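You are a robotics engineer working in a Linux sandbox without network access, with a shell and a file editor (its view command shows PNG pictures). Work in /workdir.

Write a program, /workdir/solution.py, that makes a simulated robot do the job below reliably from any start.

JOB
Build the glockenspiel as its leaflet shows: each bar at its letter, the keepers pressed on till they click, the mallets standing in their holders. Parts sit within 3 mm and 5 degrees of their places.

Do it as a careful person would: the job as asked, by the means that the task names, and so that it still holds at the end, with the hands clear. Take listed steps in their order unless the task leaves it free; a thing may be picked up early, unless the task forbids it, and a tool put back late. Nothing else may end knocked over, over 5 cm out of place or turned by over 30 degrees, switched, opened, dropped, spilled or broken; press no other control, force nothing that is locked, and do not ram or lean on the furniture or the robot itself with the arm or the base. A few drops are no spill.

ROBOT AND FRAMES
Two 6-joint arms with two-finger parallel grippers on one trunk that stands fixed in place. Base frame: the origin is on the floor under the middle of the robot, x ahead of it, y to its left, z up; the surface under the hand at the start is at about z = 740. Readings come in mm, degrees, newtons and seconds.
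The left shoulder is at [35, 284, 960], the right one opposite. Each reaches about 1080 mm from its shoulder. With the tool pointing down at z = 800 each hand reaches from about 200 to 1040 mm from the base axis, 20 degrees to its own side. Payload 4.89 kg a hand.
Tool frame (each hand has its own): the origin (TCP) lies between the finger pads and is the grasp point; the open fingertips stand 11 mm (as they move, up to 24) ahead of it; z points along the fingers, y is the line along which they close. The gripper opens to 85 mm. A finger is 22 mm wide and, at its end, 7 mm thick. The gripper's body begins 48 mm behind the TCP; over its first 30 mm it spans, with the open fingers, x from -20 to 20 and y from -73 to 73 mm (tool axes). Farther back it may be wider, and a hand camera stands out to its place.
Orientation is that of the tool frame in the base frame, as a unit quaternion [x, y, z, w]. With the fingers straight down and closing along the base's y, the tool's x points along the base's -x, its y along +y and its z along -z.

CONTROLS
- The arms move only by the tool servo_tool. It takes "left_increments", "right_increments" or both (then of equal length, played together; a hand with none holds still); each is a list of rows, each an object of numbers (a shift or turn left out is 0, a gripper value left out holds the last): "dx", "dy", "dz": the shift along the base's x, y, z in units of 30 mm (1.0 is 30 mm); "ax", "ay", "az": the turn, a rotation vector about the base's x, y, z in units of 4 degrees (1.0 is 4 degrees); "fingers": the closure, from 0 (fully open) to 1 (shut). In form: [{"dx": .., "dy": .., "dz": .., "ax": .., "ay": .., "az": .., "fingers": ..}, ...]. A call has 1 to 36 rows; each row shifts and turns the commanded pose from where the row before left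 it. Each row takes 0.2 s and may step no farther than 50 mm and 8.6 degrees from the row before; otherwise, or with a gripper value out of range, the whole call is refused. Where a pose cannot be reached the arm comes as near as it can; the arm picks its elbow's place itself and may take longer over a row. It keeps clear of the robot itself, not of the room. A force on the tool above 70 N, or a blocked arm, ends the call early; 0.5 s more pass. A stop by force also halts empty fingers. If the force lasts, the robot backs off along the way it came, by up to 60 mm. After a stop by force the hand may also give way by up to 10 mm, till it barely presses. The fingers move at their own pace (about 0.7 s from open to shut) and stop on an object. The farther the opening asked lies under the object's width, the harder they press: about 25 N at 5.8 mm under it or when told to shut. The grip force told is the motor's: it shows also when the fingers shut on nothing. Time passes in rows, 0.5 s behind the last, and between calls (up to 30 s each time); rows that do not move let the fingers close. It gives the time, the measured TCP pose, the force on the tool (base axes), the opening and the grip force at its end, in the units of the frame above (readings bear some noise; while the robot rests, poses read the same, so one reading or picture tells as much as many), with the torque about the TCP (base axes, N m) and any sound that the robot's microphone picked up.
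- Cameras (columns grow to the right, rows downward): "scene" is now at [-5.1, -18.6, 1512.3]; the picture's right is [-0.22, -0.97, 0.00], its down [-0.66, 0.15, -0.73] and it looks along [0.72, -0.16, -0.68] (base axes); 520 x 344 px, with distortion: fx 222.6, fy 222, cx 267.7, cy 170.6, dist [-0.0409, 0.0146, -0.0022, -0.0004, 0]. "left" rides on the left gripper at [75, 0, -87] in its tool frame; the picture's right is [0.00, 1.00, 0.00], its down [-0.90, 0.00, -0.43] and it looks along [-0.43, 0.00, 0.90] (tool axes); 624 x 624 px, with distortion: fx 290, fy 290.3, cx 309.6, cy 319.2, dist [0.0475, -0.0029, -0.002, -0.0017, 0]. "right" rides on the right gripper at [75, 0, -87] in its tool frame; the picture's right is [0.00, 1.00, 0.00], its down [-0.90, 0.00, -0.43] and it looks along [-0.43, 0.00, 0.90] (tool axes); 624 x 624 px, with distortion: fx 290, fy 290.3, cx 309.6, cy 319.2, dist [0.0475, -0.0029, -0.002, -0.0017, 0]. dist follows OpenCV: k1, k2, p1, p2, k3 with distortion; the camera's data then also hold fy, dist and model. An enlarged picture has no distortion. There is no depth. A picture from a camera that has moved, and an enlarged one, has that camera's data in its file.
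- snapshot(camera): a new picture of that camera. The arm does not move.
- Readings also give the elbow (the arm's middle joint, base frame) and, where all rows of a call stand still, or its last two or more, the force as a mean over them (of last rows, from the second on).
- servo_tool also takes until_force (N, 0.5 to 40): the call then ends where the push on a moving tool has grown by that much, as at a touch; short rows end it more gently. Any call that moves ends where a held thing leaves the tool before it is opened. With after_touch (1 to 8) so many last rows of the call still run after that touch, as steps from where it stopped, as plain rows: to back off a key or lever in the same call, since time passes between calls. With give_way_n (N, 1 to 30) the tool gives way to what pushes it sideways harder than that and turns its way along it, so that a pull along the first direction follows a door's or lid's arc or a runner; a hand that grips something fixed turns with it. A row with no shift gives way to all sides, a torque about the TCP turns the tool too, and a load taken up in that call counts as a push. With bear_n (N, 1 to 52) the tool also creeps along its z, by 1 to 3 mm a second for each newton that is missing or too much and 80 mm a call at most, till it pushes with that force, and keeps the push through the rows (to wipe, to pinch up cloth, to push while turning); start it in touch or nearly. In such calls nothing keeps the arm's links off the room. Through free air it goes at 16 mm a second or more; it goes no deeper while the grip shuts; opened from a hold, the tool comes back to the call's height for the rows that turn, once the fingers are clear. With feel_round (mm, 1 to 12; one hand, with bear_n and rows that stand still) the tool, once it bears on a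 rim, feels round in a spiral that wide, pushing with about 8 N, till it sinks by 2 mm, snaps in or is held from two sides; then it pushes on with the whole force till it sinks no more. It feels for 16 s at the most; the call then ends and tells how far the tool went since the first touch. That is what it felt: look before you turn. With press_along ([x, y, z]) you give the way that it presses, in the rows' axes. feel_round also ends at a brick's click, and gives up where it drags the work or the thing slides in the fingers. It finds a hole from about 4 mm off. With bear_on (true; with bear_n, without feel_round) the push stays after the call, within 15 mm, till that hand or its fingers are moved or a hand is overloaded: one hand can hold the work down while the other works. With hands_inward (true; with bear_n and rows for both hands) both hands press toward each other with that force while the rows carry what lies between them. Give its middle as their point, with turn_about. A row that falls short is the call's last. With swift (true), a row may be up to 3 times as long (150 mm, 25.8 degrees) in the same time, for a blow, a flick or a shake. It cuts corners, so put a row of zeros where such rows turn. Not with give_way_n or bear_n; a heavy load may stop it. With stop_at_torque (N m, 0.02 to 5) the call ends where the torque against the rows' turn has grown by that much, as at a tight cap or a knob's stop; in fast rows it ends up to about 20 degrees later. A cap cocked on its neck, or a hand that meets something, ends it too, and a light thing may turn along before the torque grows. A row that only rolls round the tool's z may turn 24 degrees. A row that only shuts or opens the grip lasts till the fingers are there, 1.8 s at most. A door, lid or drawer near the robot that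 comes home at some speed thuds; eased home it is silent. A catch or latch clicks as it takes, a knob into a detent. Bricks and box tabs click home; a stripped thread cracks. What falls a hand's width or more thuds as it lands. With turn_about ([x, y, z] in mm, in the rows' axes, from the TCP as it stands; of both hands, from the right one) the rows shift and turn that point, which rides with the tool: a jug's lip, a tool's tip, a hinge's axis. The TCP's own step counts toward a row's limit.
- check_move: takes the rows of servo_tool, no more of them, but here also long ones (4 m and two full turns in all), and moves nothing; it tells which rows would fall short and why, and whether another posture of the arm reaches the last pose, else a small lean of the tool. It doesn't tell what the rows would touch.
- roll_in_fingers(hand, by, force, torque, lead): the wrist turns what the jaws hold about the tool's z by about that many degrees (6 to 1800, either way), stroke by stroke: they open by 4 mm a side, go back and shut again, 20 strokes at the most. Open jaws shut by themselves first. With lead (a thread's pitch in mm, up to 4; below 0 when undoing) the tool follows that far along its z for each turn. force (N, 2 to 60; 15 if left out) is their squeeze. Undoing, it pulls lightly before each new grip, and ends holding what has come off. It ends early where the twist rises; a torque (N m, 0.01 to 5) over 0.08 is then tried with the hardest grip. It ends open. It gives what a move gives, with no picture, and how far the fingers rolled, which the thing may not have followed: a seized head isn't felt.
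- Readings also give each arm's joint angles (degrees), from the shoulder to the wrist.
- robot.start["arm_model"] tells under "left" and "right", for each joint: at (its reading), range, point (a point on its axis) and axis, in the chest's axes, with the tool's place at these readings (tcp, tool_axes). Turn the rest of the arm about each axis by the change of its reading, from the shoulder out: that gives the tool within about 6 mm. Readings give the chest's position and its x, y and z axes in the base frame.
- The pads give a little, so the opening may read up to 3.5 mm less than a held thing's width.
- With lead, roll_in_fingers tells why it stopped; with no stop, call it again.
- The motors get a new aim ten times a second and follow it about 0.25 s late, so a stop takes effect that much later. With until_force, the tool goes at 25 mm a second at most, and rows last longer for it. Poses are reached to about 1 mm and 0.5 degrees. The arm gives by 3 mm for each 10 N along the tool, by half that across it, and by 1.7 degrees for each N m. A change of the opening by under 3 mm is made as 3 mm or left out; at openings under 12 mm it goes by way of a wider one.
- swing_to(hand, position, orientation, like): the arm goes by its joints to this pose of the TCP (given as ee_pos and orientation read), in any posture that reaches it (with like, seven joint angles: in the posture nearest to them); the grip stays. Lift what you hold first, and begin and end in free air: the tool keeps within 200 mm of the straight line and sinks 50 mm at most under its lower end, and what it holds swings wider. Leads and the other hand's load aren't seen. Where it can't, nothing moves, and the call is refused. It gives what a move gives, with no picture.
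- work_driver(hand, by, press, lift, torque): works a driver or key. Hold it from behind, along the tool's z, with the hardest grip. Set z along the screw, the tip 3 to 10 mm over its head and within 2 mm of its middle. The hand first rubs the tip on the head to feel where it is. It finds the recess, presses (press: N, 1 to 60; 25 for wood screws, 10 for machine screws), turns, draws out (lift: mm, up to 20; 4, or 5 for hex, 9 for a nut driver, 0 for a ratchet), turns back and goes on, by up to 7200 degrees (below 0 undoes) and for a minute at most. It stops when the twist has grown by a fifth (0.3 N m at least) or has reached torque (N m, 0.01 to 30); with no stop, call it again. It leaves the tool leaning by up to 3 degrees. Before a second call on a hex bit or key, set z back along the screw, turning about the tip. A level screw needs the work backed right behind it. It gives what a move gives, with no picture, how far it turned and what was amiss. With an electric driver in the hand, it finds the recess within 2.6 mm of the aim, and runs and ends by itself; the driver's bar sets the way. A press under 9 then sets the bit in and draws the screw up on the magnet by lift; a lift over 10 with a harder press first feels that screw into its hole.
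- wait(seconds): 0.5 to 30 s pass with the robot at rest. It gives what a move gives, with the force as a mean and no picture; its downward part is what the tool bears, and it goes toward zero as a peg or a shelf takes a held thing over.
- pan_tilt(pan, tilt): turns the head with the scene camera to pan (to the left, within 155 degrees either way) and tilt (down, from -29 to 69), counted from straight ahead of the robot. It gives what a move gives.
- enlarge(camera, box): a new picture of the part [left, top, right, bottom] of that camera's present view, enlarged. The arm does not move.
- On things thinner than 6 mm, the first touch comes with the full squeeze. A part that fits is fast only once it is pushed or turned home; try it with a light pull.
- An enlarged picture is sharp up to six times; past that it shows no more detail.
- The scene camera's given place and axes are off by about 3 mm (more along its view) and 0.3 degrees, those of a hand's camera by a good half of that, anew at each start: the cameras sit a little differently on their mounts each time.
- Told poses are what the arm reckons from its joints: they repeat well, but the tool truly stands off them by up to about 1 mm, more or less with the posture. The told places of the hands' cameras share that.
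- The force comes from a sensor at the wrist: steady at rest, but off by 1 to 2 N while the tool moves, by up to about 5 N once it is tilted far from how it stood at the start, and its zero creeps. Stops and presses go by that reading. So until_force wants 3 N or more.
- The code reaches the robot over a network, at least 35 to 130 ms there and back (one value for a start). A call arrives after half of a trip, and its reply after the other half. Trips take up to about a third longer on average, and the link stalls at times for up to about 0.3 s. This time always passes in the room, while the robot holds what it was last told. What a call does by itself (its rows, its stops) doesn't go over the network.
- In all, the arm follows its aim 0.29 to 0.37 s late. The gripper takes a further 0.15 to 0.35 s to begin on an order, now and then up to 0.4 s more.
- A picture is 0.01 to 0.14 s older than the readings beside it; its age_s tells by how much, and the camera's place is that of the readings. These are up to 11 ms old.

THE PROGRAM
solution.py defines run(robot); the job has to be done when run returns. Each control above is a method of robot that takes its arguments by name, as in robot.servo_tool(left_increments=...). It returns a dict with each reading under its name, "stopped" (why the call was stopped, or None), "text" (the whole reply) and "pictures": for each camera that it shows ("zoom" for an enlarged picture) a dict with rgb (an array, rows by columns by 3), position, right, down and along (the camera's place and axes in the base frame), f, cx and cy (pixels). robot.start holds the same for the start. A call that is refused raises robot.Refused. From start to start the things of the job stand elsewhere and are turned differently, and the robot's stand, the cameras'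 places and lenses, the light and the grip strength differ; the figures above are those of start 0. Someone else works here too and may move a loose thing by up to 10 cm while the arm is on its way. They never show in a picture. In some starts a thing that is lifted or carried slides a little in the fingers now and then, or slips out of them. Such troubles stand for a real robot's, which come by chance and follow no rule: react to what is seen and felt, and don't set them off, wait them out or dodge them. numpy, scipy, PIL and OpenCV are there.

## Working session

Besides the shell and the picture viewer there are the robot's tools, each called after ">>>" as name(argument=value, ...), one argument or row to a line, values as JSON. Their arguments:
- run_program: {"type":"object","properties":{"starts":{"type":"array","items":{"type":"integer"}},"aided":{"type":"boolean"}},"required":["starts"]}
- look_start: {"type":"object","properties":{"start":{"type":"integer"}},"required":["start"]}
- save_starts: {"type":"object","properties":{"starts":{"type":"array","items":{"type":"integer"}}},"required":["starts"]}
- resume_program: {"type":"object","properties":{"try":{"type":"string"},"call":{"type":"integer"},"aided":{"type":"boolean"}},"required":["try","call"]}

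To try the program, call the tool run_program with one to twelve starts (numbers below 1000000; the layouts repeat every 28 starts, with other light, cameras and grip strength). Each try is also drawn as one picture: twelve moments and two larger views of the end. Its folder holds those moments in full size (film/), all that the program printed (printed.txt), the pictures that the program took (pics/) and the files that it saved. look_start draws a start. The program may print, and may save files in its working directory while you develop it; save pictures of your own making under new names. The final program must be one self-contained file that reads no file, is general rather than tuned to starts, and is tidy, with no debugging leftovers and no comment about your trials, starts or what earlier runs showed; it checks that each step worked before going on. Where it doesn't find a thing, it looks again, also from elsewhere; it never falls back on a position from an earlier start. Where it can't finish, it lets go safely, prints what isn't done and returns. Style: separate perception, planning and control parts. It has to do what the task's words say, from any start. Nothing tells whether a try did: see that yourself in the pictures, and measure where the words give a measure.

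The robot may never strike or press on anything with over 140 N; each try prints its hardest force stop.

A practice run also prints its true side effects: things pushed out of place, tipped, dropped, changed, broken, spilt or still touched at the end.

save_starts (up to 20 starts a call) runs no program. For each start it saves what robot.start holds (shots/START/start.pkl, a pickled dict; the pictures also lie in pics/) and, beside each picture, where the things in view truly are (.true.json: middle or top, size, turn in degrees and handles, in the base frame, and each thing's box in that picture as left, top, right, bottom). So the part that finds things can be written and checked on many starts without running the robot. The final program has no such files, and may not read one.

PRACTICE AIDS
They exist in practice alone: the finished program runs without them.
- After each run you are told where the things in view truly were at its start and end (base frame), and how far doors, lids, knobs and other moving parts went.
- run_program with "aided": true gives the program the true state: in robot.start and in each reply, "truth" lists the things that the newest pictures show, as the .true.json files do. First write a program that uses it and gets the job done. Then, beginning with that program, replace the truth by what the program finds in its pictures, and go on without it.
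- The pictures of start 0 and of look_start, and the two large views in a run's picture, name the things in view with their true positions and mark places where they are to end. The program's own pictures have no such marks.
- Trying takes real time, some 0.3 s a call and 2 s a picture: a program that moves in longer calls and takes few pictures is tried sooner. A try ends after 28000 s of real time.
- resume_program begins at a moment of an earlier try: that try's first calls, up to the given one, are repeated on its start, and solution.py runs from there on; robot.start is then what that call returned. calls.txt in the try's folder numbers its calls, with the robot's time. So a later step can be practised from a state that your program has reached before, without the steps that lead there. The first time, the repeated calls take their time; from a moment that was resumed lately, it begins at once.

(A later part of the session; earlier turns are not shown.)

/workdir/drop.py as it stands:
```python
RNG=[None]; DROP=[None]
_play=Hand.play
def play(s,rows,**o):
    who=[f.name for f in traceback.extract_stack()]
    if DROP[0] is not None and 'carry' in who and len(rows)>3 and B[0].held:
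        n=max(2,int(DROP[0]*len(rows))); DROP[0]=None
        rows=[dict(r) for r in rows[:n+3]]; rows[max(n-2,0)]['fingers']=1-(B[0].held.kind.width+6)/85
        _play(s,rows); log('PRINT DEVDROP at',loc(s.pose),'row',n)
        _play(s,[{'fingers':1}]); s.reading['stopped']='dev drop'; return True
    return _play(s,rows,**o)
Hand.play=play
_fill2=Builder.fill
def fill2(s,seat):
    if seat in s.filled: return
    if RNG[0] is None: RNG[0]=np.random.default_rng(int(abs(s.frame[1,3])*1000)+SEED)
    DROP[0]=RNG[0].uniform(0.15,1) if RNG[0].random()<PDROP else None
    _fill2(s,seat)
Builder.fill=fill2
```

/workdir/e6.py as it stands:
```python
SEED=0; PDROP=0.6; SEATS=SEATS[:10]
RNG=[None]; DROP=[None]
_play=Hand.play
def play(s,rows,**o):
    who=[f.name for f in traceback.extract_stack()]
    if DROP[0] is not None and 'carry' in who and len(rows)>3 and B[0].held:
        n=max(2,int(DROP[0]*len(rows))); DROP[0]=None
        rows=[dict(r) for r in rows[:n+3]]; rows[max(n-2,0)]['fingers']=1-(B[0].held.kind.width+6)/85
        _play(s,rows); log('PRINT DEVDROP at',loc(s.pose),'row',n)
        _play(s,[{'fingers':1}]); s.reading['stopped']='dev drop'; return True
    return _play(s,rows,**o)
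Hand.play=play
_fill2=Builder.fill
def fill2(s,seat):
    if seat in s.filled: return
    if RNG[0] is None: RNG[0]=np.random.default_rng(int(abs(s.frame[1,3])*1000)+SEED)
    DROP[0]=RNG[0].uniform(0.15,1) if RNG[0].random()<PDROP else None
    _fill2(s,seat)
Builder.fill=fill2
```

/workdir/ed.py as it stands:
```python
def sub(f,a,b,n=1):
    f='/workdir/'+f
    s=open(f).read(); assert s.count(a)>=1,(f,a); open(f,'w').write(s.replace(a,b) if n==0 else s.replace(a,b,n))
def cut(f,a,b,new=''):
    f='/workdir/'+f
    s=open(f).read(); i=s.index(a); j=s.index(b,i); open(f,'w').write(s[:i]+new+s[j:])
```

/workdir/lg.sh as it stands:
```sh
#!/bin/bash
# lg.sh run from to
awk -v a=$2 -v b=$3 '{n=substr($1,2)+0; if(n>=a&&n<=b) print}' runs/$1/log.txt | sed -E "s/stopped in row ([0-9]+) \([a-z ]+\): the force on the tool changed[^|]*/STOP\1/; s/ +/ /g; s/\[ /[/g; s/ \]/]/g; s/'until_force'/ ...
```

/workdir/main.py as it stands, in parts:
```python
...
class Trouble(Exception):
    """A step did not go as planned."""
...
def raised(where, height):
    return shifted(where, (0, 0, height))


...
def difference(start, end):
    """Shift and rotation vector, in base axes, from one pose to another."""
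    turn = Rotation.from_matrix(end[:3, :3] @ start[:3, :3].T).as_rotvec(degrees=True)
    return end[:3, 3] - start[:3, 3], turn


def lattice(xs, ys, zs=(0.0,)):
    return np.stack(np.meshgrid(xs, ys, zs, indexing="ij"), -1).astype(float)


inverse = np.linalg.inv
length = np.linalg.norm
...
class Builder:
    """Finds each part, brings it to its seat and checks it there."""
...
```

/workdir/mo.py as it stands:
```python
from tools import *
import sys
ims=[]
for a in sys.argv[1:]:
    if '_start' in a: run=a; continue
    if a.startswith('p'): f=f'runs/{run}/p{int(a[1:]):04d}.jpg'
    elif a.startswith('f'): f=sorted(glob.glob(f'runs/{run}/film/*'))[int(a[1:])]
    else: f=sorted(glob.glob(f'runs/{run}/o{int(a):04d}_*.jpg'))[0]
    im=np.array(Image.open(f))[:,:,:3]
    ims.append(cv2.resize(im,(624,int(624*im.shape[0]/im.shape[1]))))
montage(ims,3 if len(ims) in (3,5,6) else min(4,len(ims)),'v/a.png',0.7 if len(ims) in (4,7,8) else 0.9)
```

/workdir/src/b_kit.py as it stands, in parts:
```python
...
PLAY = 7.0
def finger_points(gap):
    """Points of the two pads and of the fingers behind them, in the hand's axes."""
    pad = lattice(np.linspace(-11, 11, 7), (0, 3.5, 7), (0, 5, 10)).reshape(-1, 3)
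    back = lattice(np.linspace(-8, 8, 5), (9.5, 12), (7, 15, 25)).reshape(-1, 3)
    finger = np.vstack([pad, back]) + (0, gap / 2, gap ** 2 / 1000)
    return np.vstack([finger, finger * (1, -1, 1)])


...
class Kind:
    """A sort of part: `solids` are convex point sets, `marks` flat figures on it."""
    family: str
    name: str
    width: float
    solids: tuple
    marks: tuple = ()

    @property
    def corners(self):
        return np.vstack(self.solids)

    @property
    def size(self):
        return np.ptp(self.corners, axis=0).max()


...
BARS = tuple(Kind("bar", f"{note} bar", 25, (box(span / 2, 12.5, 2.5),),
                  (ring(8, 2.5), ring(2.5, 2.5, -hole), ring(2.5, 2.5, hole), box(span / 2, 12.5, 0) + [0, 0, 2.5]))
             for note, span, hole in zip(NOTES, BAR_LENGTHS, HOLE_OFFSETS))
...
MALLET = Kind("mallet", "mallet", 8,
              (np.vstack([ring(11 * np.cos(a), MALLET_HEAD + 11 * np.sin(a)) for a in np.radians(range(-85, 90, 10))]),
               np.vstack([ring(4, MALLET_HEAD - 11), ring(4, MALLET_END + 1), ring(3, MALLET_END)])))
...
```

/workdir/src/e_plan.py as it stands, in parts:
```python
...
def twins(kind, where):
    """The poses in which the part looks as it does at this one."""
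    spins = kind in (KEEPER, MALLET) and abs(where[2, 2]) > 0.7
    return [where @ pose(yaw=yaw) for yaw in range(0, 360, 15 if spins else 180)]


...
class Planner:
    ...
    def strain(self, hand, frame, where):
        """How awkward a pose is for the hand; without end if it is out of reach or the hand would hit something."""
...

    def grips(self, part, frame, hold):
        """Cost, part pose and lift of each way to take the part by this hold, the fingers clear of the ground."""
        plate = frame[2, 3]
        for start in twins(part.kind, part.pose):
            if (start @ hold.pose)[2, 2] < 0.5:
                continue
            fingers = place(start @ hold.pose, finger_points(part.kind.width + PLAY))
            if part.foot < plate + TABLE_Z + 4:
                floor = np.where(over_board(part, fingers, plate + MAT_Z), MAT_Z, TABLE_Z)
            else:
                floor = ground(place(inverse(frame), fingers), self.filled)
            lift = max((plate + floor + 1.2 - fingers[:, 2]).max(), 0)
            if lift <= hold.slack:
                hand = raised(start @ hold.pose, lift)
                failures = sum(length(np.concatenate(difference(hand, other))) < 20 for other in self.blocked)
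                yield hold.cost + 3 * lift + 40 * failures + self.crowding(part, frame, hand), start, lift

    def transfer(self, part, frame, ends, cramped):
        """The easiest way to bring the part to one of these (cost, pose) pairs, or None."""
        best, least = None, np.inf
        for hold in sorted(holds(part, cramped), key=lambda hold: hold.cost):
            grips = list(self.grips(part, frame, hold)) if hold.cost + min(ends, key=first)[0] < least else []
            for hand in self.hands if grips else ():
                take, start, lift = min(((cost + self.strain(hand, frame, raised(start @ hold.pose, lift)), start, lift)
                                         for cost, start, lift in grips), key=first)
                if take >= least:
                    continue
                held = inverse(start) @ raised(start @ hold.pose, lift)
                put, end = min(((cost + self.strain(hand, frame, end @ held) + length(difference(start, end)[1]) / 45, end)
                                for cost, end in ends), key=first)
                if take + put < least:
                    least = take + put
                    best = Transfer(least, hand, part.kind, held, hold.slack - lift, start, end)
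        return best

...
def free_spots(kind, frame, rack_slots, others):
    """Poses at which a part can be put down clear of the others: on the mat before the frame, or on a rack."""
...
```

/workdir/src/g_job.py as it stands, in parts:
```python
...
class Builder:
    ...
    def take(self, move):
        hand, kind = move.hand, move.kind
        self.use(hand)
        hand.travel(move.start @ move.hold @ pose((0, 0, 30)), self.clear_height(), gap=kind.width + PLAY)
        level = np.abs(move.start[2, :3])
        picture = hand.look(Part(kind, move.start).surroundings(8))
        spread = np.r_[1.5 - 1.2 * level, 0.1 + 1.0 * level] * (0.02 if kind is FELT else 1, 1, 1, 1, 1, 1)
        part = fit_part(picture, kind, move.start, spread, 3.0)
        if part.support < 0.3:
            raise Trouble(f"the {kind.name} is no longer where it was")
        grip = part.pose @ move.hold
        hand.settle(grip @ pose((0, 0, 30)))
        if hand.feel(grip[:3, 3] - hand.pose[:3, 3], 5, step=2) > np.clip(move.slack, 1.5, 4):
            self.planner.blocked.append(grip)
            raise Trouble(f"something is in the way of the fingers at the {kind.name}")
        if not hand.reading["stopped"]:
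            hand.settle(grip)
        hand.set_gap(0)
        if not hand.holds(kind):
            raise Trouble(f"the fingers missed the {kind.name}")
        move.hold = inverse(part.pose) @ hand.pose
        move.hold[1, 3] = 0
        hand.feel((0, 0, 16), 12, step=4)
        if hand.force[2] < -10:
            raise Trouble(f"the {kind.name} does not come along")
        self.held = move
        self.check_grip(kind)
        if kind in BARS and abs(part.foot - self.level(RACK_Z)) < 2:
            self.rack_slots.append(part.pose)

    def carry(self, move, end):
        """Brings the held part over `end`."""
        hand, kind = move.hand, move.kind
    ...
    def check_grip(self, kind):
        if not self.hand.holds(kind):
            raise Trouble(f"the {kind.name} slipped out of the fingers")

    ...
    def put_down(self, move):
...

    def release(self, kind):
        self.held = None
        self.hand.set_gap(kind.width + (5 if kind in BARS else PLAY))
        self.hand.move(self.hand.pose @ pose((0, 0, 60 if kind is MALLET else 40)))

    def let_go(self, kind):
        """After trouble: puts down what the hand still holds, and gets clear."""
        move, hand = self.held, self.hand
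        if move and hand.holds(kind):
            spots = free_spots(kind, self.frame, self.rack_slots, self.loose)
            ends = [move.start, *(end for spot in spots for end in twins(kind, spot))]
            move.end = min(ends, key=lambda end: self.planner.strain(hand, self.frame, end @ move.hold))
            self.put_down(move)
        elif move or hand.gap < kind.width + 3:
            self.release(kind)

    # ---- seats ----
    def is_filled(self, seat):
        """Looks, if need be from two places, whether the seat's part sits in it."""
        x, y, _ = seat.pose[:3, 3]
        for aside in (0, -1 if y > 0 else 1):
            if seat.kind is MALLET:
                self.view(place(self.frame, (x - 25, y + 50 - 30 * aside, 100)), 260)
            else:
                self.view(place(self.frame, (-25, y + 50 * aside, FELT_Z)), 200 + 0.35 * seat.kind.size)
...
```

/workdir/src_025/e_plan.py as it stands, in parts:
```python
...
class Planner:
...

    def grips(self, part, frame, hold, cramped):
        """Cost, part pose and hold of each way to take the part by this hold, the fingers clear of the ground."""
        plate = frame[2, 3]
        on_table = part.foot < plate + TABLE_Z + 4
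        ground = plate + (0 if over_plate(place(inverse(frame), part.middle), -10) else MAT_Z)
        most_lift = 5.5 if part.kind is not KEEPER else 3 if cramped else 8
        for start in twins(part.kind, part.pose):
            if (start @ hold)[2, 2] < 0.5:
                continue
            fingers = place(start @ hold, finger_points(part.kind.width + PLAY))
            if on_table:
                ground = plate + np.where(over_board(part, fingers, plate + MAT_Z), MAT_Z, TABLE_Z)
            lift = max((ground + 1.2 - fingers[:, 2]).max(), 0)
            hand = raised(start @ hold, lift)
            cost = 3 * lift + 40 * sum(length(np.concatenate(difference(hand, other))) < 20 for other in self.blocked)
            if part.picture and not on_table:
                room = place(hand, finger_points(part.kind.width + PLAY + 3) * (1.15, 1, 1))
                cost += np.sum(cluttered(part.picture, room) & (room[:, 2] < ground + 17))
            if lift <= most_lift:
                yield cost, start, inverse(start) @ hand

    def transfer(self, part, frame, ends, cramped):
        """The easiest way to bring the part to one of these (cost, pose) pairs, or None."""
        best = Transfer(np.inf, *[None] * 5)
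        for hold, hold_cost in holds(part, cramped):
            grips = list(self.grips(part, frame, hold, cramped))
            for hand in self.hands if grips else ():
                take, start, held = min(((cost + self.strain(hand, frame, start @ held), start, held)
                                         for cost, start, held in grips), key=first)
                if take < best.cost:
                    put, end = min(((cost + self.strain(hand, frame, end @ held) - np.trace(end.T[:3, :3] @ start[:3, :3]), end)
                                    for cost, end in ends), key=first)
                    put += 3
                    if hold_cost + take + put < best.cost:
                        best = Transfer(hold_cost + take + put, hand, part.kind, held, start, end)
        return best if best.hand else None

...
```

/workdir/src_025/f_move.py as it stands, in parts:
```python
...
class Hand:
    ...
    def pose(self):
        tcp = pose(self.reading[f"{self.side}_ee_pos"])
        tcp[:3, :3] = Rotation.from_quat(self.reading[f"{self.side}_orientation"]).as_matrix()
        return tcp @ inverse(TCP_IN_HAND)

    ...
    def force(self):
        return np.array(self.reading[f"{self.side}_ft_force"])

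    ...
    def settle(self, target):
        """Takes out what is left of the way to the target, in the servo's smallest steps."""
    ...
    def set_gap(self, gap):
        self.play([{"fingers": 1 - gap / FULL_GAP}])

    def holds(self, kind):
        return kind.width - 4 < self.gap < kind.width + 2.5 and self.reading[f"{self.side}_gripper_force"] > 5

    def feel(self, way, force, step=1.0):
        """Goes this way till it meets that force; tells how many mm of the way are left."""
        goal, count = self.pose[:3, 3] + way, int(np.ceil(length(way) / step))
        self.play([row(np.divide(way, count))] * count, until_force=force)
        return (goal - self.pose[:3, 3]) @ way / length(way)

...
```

>>> resume_program(
  try="027_start14",
  call=132,
  aided=true,
)

```text
start 14: the program ran to its end; ended at 753 s after 272 calls; force stops 0; side effects: gl frame on the floor; gl felt0 on the floor; gl felt1 on the floor; gl low c on the floor; picture: runs/030_start14/film.png
truly, at the start (base frame, mm): felt strip middle [813.0, -114.0, 753.0], turned -90.0 degrees; mallet middle [702.0, -93.0, 761.0], turned 0.0 degrees; felt strip middle [776.0, -114.0, 753.0], turned -90.0 degrees; mallet middle [737.0, -125.0, 761.0], turned 180.0 degrees; low c note bar middle [879.0, 173.0, 758.0], turned 0.0 degrees; d note bar middle [936.0, -401.0, 758.0], turned 0.0 degrees; e note bar middle [993.0, 173.0, 758.0], turned 0.0 degrees; f note bar middle [822.0, -401.0, 758.0], turned 0.0 degrees; g note bar middle [822.0, 173.0, 758.0], turned 0.0 degrees; a note bar middle [993.0, -401.0, 758.0], turned 0.0 degrees; b note bar middle [936.0, 173.0, 758.0], turned 0.0 degrees; high c note bar middle [879.0, -401.0, 758.0], turned 0.0 degrees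; rubber keeper middle [742.0, 14.0, 755.0], turned 49.0 degrees; rubber keeper middle [745.0, -258.0, 755.0], turned -129.0 degrees; rubber keeper middle [712.0, 112.0, 755.0], turned -79.0 degrees; rubber keeper middle [744.0, 176.0, 755.0], turned 20.0 degrees
truly, at the end (base frame, mm): felt strip middle [62.0, -312.0, 5.0], turned -141.0 degrees; mallet middle [702.0, -93.0, 761.0], turned 0.0 degrees; felt strip middle [289.0, -73.0, 10.0], turned 130.0 degrees; mallet middle [738.0, -133.0, 761.0], turned 180.0 degrees; low c note bar middle [297.0, 15.0, 2.0], turned -15.0 degrees; d note bar middle [809.0, -195.0, 750.0], turned 157.0 degrees; e note bar middle [993.0, 173.0, 758.0], turned 0.0 degrees; f note bar middle [822.0, -401.0, 758.0], turned 0.0 degrees; g note bar middle [822.0, 173.0, 758.0], turned 0.0 degrees; a note bar middle [993.0, -401.0, 758.0], turned 0.0 degrees; b note bar middle [936.0, 173.0, 758.0], turned 0.0 degrees; high c note bar middle [879.0, -401.0, 758.0], turned 0.0 degrees; rubber keeper middle [742.0, 14.0, 755.0], turned 49.0 degrees; rubber keeper middle [745.0, -258.0, 755.0], turned -129.0 degrees; rubber keeper middle [712.0, 112.0, 755.0], turned -79.0 degrees; rubber keeper middle [724.0, -346.0, 755.0], turned 153.0 degrees
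D bar: the fingers missed the D bar
D bar: a move was stopped: stopped in row 11 (right hand): the held thing left the tool; the commanded pose is now the measured one
D bar: no D bar is to be seen
D bar: no D bar is to be seen
D bar: no D bar is to be seen
D bar: no D bar is to be seen
Stopped: the D bar could not be put in
Not done: D bar, E bar, F bar, G bar, A bar, B bar, high C bar, keeper of low C, keeper of D, keeper of E, keeper of F, keeper of G, keeper of A, keeper of B, keeper of high C, far mallet, near mallet
```

>>> resume_program(
  try="027_start16",
  call=207,
  aided=true,
)

```text
start 16: the program ran to its end; ended at 452 s after 28 calls; force stops 0; side effects: none; picture: runs/031_start16/film.png
truly, at the start (base frame, mm): felt strip middle [813.0, -114.0, 753.0], turned -90.0 degrees; mallet middle [702.0, -93.0, 761.0], turned 0.0 degrees; felt strip middle [776.0, -114.0, 753.0], turned -90.0 degrees; mallet middle [737.0, -125.0, 761.0], turned 180.0 degrees; low c note bar middle [879.0, 173.0, 758.0], turned 0.0 degrees; d note bar middle [936.0, -401.0, 758.0], turned 0.0 degrees; e note bar middle [993.0, 173.0, 758.0], turned 0.0 degrees; f note bar middle [822.0, -401.0, 758.0], turned 0.0 degrees; g note bar middle [822.0, 173.0, 758.0], turned 0.0 degrees; a note bar middle [993.0, -401.0, 758.0], turned 0.0 degrees; b note bar middle [936.0, 173.0, 758.0], turned 0.0 degrees; high c note bar middle [879.0, -401.0, 758.0], turned 0.0 degrees; rubber keeper middle [750.0, 48.0, 755.0], turned -124.0 degrees; rubber keeper middle [756.0, -296.0, 755.0], turned -48.0 degrees; rubber keeper middle [769.0, 78.0, 755.0], turned -89.0 degrees; rubber keeper middle [707.0, -354.0, 755.0], turned -176.0 degrees
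truly, at the end (base frame, mm): felt strip middle [890.0, -93.0, 785.0], turned -87.0 degrees; mallet middle [702.0, -93.0, 761.0], turned 0.0 degrees; felt strip middle [989.0, -93.0, 785.0], turned -92.0 degrees; mallet middle [737.0, -125.0, 761.0], turned 180.0 degrees; low c note bar middle [939.0, 40.0, 792.0], turned 90.0 degrees; d note bar middle [938.0, 1.0, 792.0], turned 90.0 degrees; e note bar middle [938.0, -37.0, 792.0], turned -90.0 degrees; f note bar middle [939.0, -74.0, 792.0], turned 90.0 degrees; g note bar middle [822.0, 173.0, 758.0], turned 0.0 degrees; a note bar middle [993.0, -401.0, 758.0], turned 0.0 degrees; b note bar middle [934.0, 173.0, 758.0], turned -1.0 degrees; high c note bar middle [879.0, -401.0, 758.0], turned 0.0 degrees; rubber keeper middle [750.0, 48.0, 755.0], turned -124.0 degrees; rubber keeper middle [756.0, -296.0, 755.0], turned -48.0 degrees; rubber keeper middle [769.0, 78.0, 755.0], turned -89.0 degrees; rubber keeper middle [707.0, -354.0, 755.0], turned -176.0 degrees
Not done: G bar, A bar, B bar, high C bar, keeper of low C, keeper of D, keeper of E, keeper of F, keeper of G, keeper of A, keeper of B, keeper of high C, far mallet, near mallet
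```

>>> resume_program(
  try="025_start5",
  call=160,
  aided=true,
)

```text
start 5: the program ran to its end; ended at 385 s after 31 calls; force stops 0; side effects: none; picture: runs/032_start5/film.png
truly, at the start (base frame, mm): felt strip middle [813.0, -164.0, 753.0], turned -90.0 degrees; mallet middle [702.0, -143.0, 761.0], turned 0.0 degrees; felt strip middle [776.0, -164.0, 753.0], turned -90.0 degrees; mallet middle [737.0, -175.0, 761.0], turned 180.0 degrees; low c note bar middle [879.0, 123.0, 758.0], turned 0.0 degrees; d note bar middle [936.0, -451.0, 758.0], turned 0.0 degrees; e note bar middle [993.0, 123.0, 758.0], turned 0.0 degrees; f note bar middle [822.0, -451.0, 758.0], turned 0.0 degrees; g note bar middle [822.0, 123.0, 758.0], turned 0.0 degrees; a note bar middle [993.0, -451.0, 758.0], turned 0.0 degrees; b note bar middle [936.0, 123.0, 758.0], turned 0.0 degrees; high c note bar middle [879.0, -451.0, 758.0], turned 0.0 degrees; rubber keeper middle [752.0, 72.0, 755.0], turned 129.0 degrees; rubber keeper middle [769.0, -404.0, 755.0], turned 175.0 degrees; rubber keeper middle [709.0, 120.0, 755.0], turned -98.0 degrees; rubber keeper middle [718.0, -422.0, 755.0], turned -90.0 degrees
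truly, at the end (base frame, mm): felt strip middle [892.0, -146.0, 785.0], turned -87.0 degrees; mallet middle [702.0, -143.0, 761.0], turned 0.0 degrees; felt strip middle [990.0, -146.0, 785.0], turned -93.0 degrees; mallet middle [737.0, -175.0, 761.0], turned 180.0 degrees; low c note bar middle [941.0, -13.0, 792.0], turned 90.0 degrees; d note bar middle [940.0, -51.0, 792.0], turned -90.0 degrees; e note bar middle [941.0, -89.0, 792.0], turned 90.0 degrees; f note bar middle [822.0, -451.0, 758.0], turned 0.0 degrees; g note bar middle [822.0, 123.0, 758.0], turned 0.0 degrees; a note bar middle [993.0, -451.0, 758.0], turned 0.0 degrees; b note bar middle [936.0, 123.0, 758.0], turned 0.0 degrees; high c note bar middle [879.0, -451.0, 758.0], turned 0.0 degrees; rubber keeper middle [752.0, 72.0, 755.0], turned 129.0 degrees; rubber keeper middle [769.0, -404.0, 755.0], turned 175.0 degrees; rubber keeper middle [709.0, 120.0, 755.0], turned -98.0 degrees; rubber keeper middle [718.0, -422.0, 755.0], turned -90.0 degrees
Not done: F bar, G bar, A bar, B bar, high C bar, keeper of low C, keeper of D, keeper of E, keeper of F, keeper of G, keeper of A, keeper of B, keeper of high C, far mallet, near mallet
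```

```bash
cd /workdir && ./lg.sh 030_start14 130 172 200 | grep -v "fit grounded" | head -40; ./lg.sh 029_start10 135 210 200 | grep -E "take [lr]|STOP" | cut -c1-120; ls runs/030_start14/ | grep -E "^p01[3-7].*jpg" | tr '\n' ' '
```

```text
[134] SEAT D bar t 252.7
[146] examine D bar [-15.3 -63.7 32.0] s0.8 -> [-15.1 -63.7 31.4 26.3 0.0 -0.8]
[146] take right cost 19 [-16.2 -61.5 27.4 26.3 -19.9 -0.8] -> [0. 97.5 27.5 -0. -20. 0.]
[148] fit take D bar s0.8 [-14.9 -63.4 31.4 26.3 0.0 -0.7] d [0.2 0.2 -0.0 0.0 -0.0 0.] off 0.3
[151] r 16 {uf: 5} [-16.3 -61.5 27.2 26.3 -19.6 -0.8] F [-0.4 -1.1 -0.1] T [1.5 -0.6 0.3] gap 32.0 0.0 
[152] r 1 {} [-15.1 -62.0 27.6 26.3 -19.8 -0.7] F [1.8 -3.7 0.4] T [2.4 0.4 0.8] gap 28.1 35.2 
[152] PRINT D bar: the fingers missed the D bar
[153] lag [-1.2 0.6 -3.4] spare 31 30 [12.6, 59.6, 0.0, 31.7, 94.9, 90.0, 12.5]
[154] track False [938.9 -96.5 760.3 -0.2]
[141] take right cost 52 [-112.4 178.7 -12.8 4.6 -0.0 -0.] -> [-160. -90. -13.2 90. 0. 0.]
[144] fit take low C bar s0.8 [-43.7 186.1 -10.5 4.6 0.1 0.0] d [-0.9 1.8 -0.4 0.0 0.1 0.0] off 2.2
[146] r 15 {uf: 5} [-113.7 180.3 -8.4 4.6 0.1 0.1] F [0.1 -0.6 0.8] T [0.3 -0.1 0.2] gap 31.9 0.0 STOP15
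[153] take left cost 59 [-0.9 190.3 -12.8 4.6 -0.0 -0.] -> [-162.5 22. -13.2 90. 0. 0.]
[155] fit take low C bar s0.8 [-42.5 184.7 -9.7 4.6 -0.0 0.] d [0.0 0.2 0.3 0. -0.0 0.0] off 0.4
[158] l 15 {uf: 5} [-0.4 190.3 -6.1 4.4 0.1 0.2] F [0.2 -1.4 1.2] T [-0.1 -1.1 -0.2] gap 31.9 0.1 STOP15
[164] take left cost 43 [-43.8 189.6 -10.9 4.6 -10. 0.] -> [0. 135.5 30.8 -0. -10. 0.]
[166] fit take low C bar s0.8 [-43.7 186.8 -10.0 4.6 0.0 -0.0] d [-0.1 -0.3 0.2 -0.0 0.0 0.0] off 0.4
[168] l 16 {uf: 5} [-45.3 188.3 -3.6 4.6 -9.8 -0.1] F [-0.8 -0.1 0.3] T [0.2 -1. 0.1] gap 31.9 0.0 STOP16
[174] take left cost 91 [-43.6 189.5 -10.9 4.6 -10.0 0.] -> [0. 135.5 30.8 -0. -10. 0.]
[176] fit take low C bar s0.8 [-43.3 186.7 -9.8 4.6 0.0 -0.0] d [0.0 -0.3 0.4 -0.0 0.0 -0.] off 0.5
[178] l 15 {uf: 5} [-44.4 189.1 -5.8 4.7 -9.8 -0.3] F [-0.3 -0.7 0.9] T [0.4 -0.5 0.1] gap 31.9 0.6 STOP15
[184] take left cost 147 [-43.6 189.4 -10.9 4.6 -10. 0.] -> [-0. 135.5 31.0 -0. -10. 0.]
[186] fit take low C bar s0.8 [-43.4 186.6 -10.2 4.6 0.0 -0.0] d [-0.0 -0.2 0.2 -0.0 0.0 0.0] off 0.4
[189] l 16 {uf: 5} [-44.9 189.0 -5.9 4.9 -9.6 -0.1] F [-0.5 -0.2 0.9] T [0.1 -0.4 0.] gap 31.9 0.1 STOP16
[195] take left cost 181 [-43.3 188.9 -10.9 4.6 -10.0 0.] -> [0. 135.5 30.8 -0. -10. 0.]
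[197] fit take low C bar s0.8 [-43.4 186.7 -10.0 4.6 0.0 -0.] d [-0.2 0.3 0.1 -0. 0.0 0.0] off 0.4
[199] l 15 {uf: 5} [-44.3 189.4 -5.7 4.5 -9.7 -0.1] F [0.2 -0.6 0.4] T [0.6 0. 0.3] gap 31.9 0.5 STOP15
p0137.jpg p0139.jpg p0141.jpg p0144.jpg p0146.jpg p0148.jpg p0154.jpg p0156.jpg p0158.jpg p0160.jpg p0162.jpg p0164.jpg p0166.jpg p0168.jpg p0170.jpg p0173.jpg p0175.jpg p0178.jpg 
```

```bash
cd /workdir && python3 mo.py 030_start14 p148 p154 p156 f0 f1 f2; sed -n 19,30p runs/030_start14/calls.txt | head -3; grep -E "^15[0-6] " runs/030_start14/calls.txt
```

```text
19 49.2 s servo_tool
20 49.2 s enlarge
21 54.5 s servo_tool
150 288.0 s servo_tool
151 291.9 s servo_tool
152 297.6 s servo_tool
153 300.4 s servo_tool
154 300.5 s enlarge
155 302.0 s servo_tool
156 302.1 s enlarge
```

View /workdir/v/a.png

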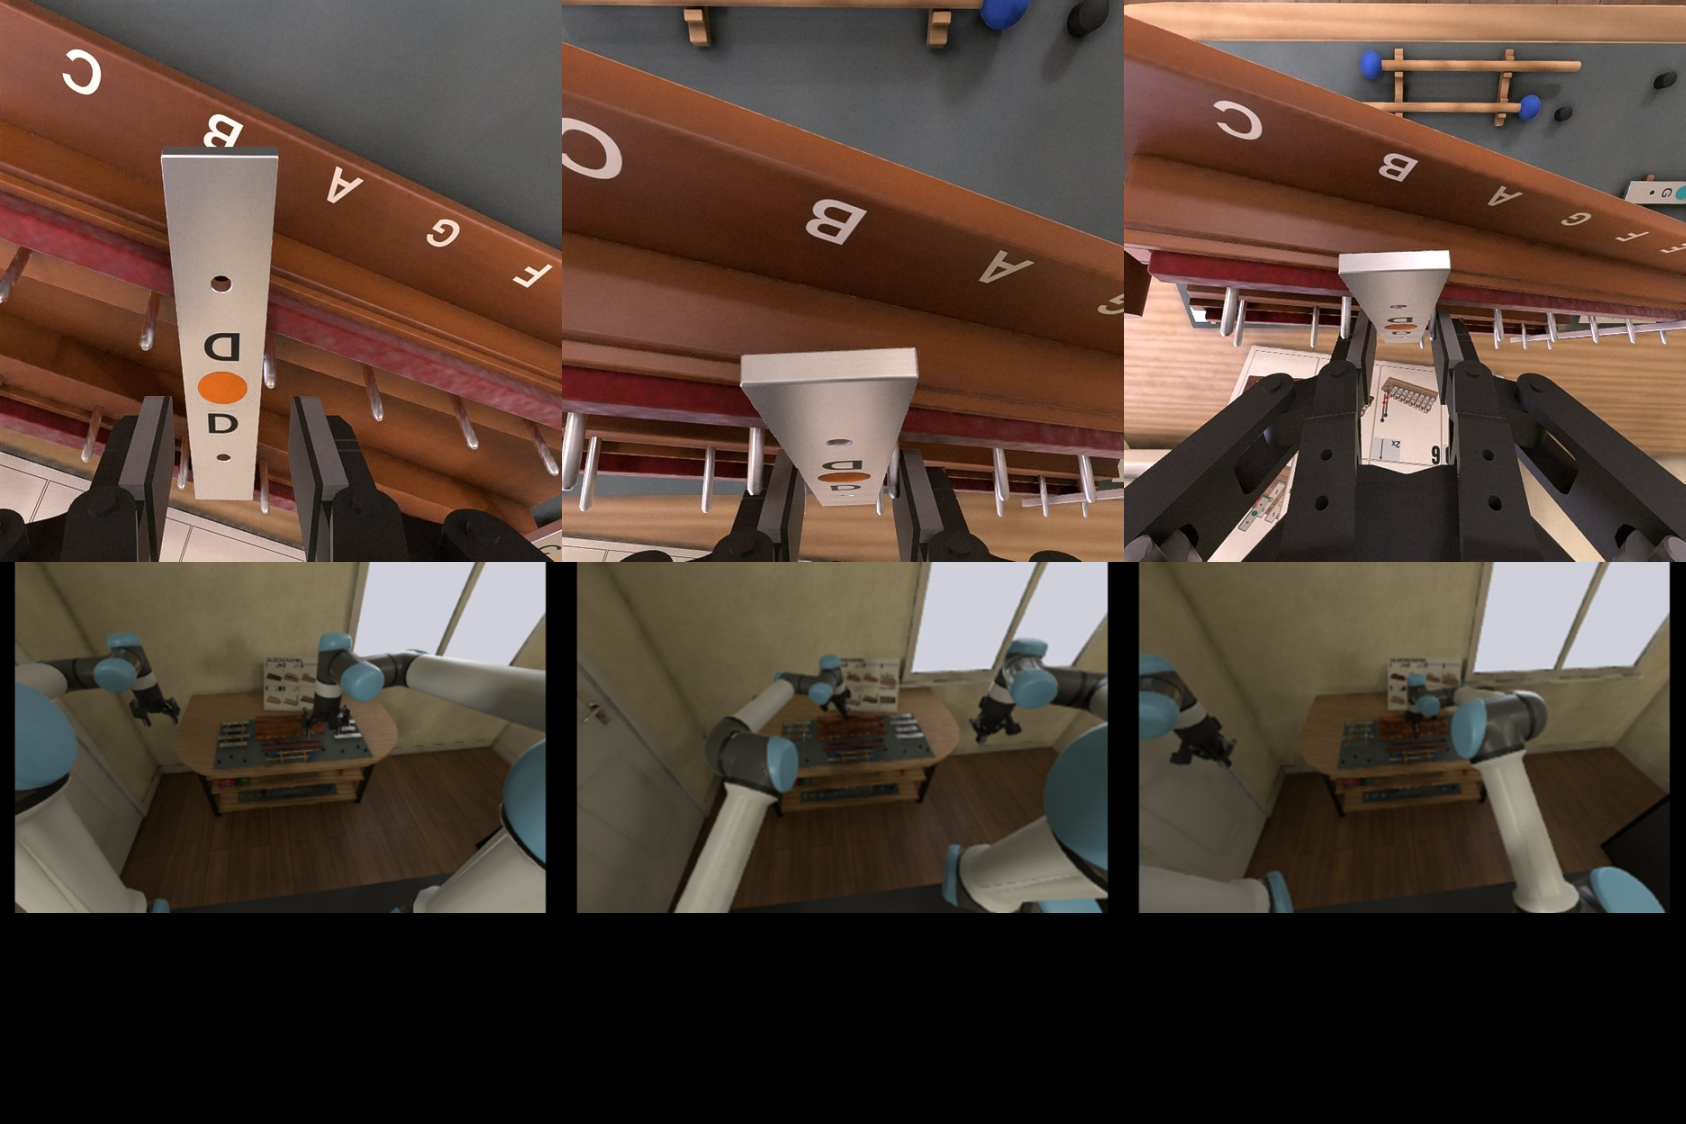

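```bash
cd /workdir && python3 - <<'E'
from ed import *
sub('src/b_kit.py','''    """Points of the two pads and of the fingers behind them, in the hand's axes."""
    pad = lattice(np.linspace(-11, 11, 7), (0, 3.5, 7), (0, 5, 10)).reshape(-1, 3)
    back = lattice(np.linspace(-8, 8, 5), (9.5, 12), (7, 15, 25)).reshape(-1, 3)
''','''    """Points, in the hand's axes, of the pads, of the way they close and of the fingers behind them."""
    pad = lattice(np.linspace(-11, 11, 7), (-2.5, 0, 3.5, 7), (0, 5, 10)).reshape(-1, 3)
    back = lattice(np.linspace(-8, 8, 5), (10, 13), (7, 15, 25)).reshape(-1, 3)
''')
sub('src/e_plan.py','''            if lift <= hold.slack:
                hand = raised(start @ hold.pose, lift)
                failures = sum(length(np.concatenate(difference(hand, other))) < 20 for other in self.blocked)
                yield''','''            hand = raised(start @ hold.pose, lift)
            failures = sum(length(np.concatenate(difference(hand, other))) < 15 for other in self.blocked)
            if lift <= hold.slack and not (failures and cramped):
                yield''')
sub('src/e_plan.py','def grips(self, part, frame, hold):','def grips(self, part, frame, hold, cramped):')
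sub('src/e_plan.py','self.grips(part, frame, hold))','self.grips(part, frame, hold, cramped))')
cut('src/g_job.py','        grip = part.pose @ move.hold\n','        if kind in BARS and abs(part.foot','''        grip = part.pose @ move.hold
        hand.settle(grip @ pose((0, 0, 30)))
        unloaded = hand.force[2]
        self.planner.blocked.append(grip)
        if hand.feel(grip[:3, 3] - hand.pose[:3, 3], 5, step=2) > np.clip(move.slack, 1.5, 4):
            raise Trouble(f"something is in the way of the fingers at the {kind.name}")
        if not hand.reading["stopped"]:
            hand.settle(grip)
        hand.set_gap(0)
        if not hand.holds(kind):
            raise Trouble(f"the fingers missed the {kind.name}")
        grip = hand.pose
        hand.feel((0, 0, 16), 12, step=4)
        if unloaded - hand.force[2] > 4.5:
            hand.move(grip)
            raise Trouble(f"the {kind.name} does not come along")
        self.planner.blocked.clear()
        move.hold = inverse(part.pose) @ grip
        move.hold[1, 3] = 0
        self.held = move
        self.check_grip(kind)
''')
cut('src/g_job.py','    def release(self, kind):','    # ---- seats ----','''    def release(self, kind):
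        """Opens the fingers a little and backs off along them."""
        self.held = None
        self.hand.set_gap(max(kind.width, self.hand.gap) + (5 if kind in BARS else PLAY))
        self.hand.move(self.hand.pose @ pose((0, 0, 60 if kind is MALLET else 40)))

    def let_go(self, kind):
        """After trouble: puts down what the hand still holds, and gets clear."""
        move, hand = self.held, self.hand
        if move and hand.holds(kind):
            spots = free_spots(kind, self.frame, self.rack_slots, self.loose)
            ends = [move.start, *(end for spot in spots for end in twins(kind, spot))]
            move.end = min(ends, key=lambda end: self.planner.strain(hand, self.frame, end @ move.hold))
            self.put_down(move)
        elif hand.squeezes:
            self.release(kind)
        self.held = None

''')
sub('src/f_move.py','''    def holds(self, kind):
        return kind.width - 4 < self.gap < kind.width + 2.5 and self.reading[f"{self.side}_gripper_force"] > 5
''','''    @property
    def squeezes(self):
        return self.reading[f"{self.side}_gripper_force"] > 5

    def holds(self, kind):
        return self.squeezes and kind.width - 4 < self.gap < kind.width + 2.5
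''')
E
cat runs/02[3-7]*/log.txt | grep -B6 "'until_force': 12" | grep -E "until_force': (5|12)" | sed -E "s/.*until_force': ([0-9]+).* F \[ *([-0-9.]+) +([-0-9.]+) +([-0-9.]+) *\].*/\1 \4/" | awk '$1==12{print $2}' | sort -n | awk '{a[NR]=$1} END{print a[1],a[2],a[3],a[5],a[10],a[int(NR/2)],a[NR-5],a[NR],NR}'; grep -h "'until_force': 12" runs/02[3-7]*/log.txt | grep -E "F \[[^]]* -[2-9]\.[0-9]* *\]" | cut -c1-170 | head
```

```text
-5.3 -3.8 -2.5 -2.3 -1.9 -0.5 2.8 3.4 440
[147]      r 4 {'until_force': 12} [-61.35 272.82   9.03  90.55 -24.91  -0.04] F [-1.2  0.1 -2.2] T [ 1.4 -1.8 -0.5] gap 25.0 22.4 
[151]      l 4 {'until_force': 12} [ 51.98 268.7   14.41 -89.79 -25.52  16.24] F [-0.3 -1.  -2.5] T [ 0.2 -0.9  0.3] gap 25.2 37.4 
[350]      r 4 {'until_force': 12} [-229.38  352.56   -7.4   -59.84  -29.65    0.11] F [ 0.8  4.7 -5.3] T [1.5 1.4 0.2] gap 10.8 38.2 
[469]      r 4 {'until_force': 12} [-238.59  -18.21   14.4   -90.15   40.02    0.07] F [-0.1 -2.2 -2.3] T [ 4.4 -0.5 -0.5] gap 7.6 30.7 
[149]      l 4 {'until_force': 12} [ 54.83 269.28  14.88 -90.83 -25.03  15.93] F [ 0.  -0.8 -2.3] T [ 0.3 -0.6  0.2] gap 25.2 37.8 
[521]      r 4 {'until_force': 12} [-205.27  -10.02   12.42   89.8    40.1    -0.01] F [ 1.9 -2.2 -2.1] T [-0.1  1.9 -1.6] gap 7.6 37.2 
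[480]      r 4 {'until_force': 12} [-204.07   -7.95   12.5    89.9    40.31    0.1 ] F [-1.7 -0.4 -3.8] T [-2.8 -2.   1.3] gap 7.6 24.2 
[184]      l 4 {'until_force': 12} [-18.15 267.14   9.59  89.32 -19.9   -9.02] F [ 0.8  0.9 -2.5] T [-0.4  0.2  0.3] gap 25.7 33.6 
```

```bash
cd /workdir && cat >> drop.py <<'E'
_loc=Builder.locate; MISS=[0]
def loc2(s,seat,near):
    if MISS[0]>=2: raise Trouble('dev: given up')
    try: return _loc(s,seat,near)
    except Trouble as t:
        MISS[0]+='to be seen' in str(t); raise
Builder.locate=loc2
E
(echo "SEED=1; PDROP=0.25; TRIES=8"; cat drop.py) > e6.py; python3 mk.py e6.py
```

```text
(no output)
```

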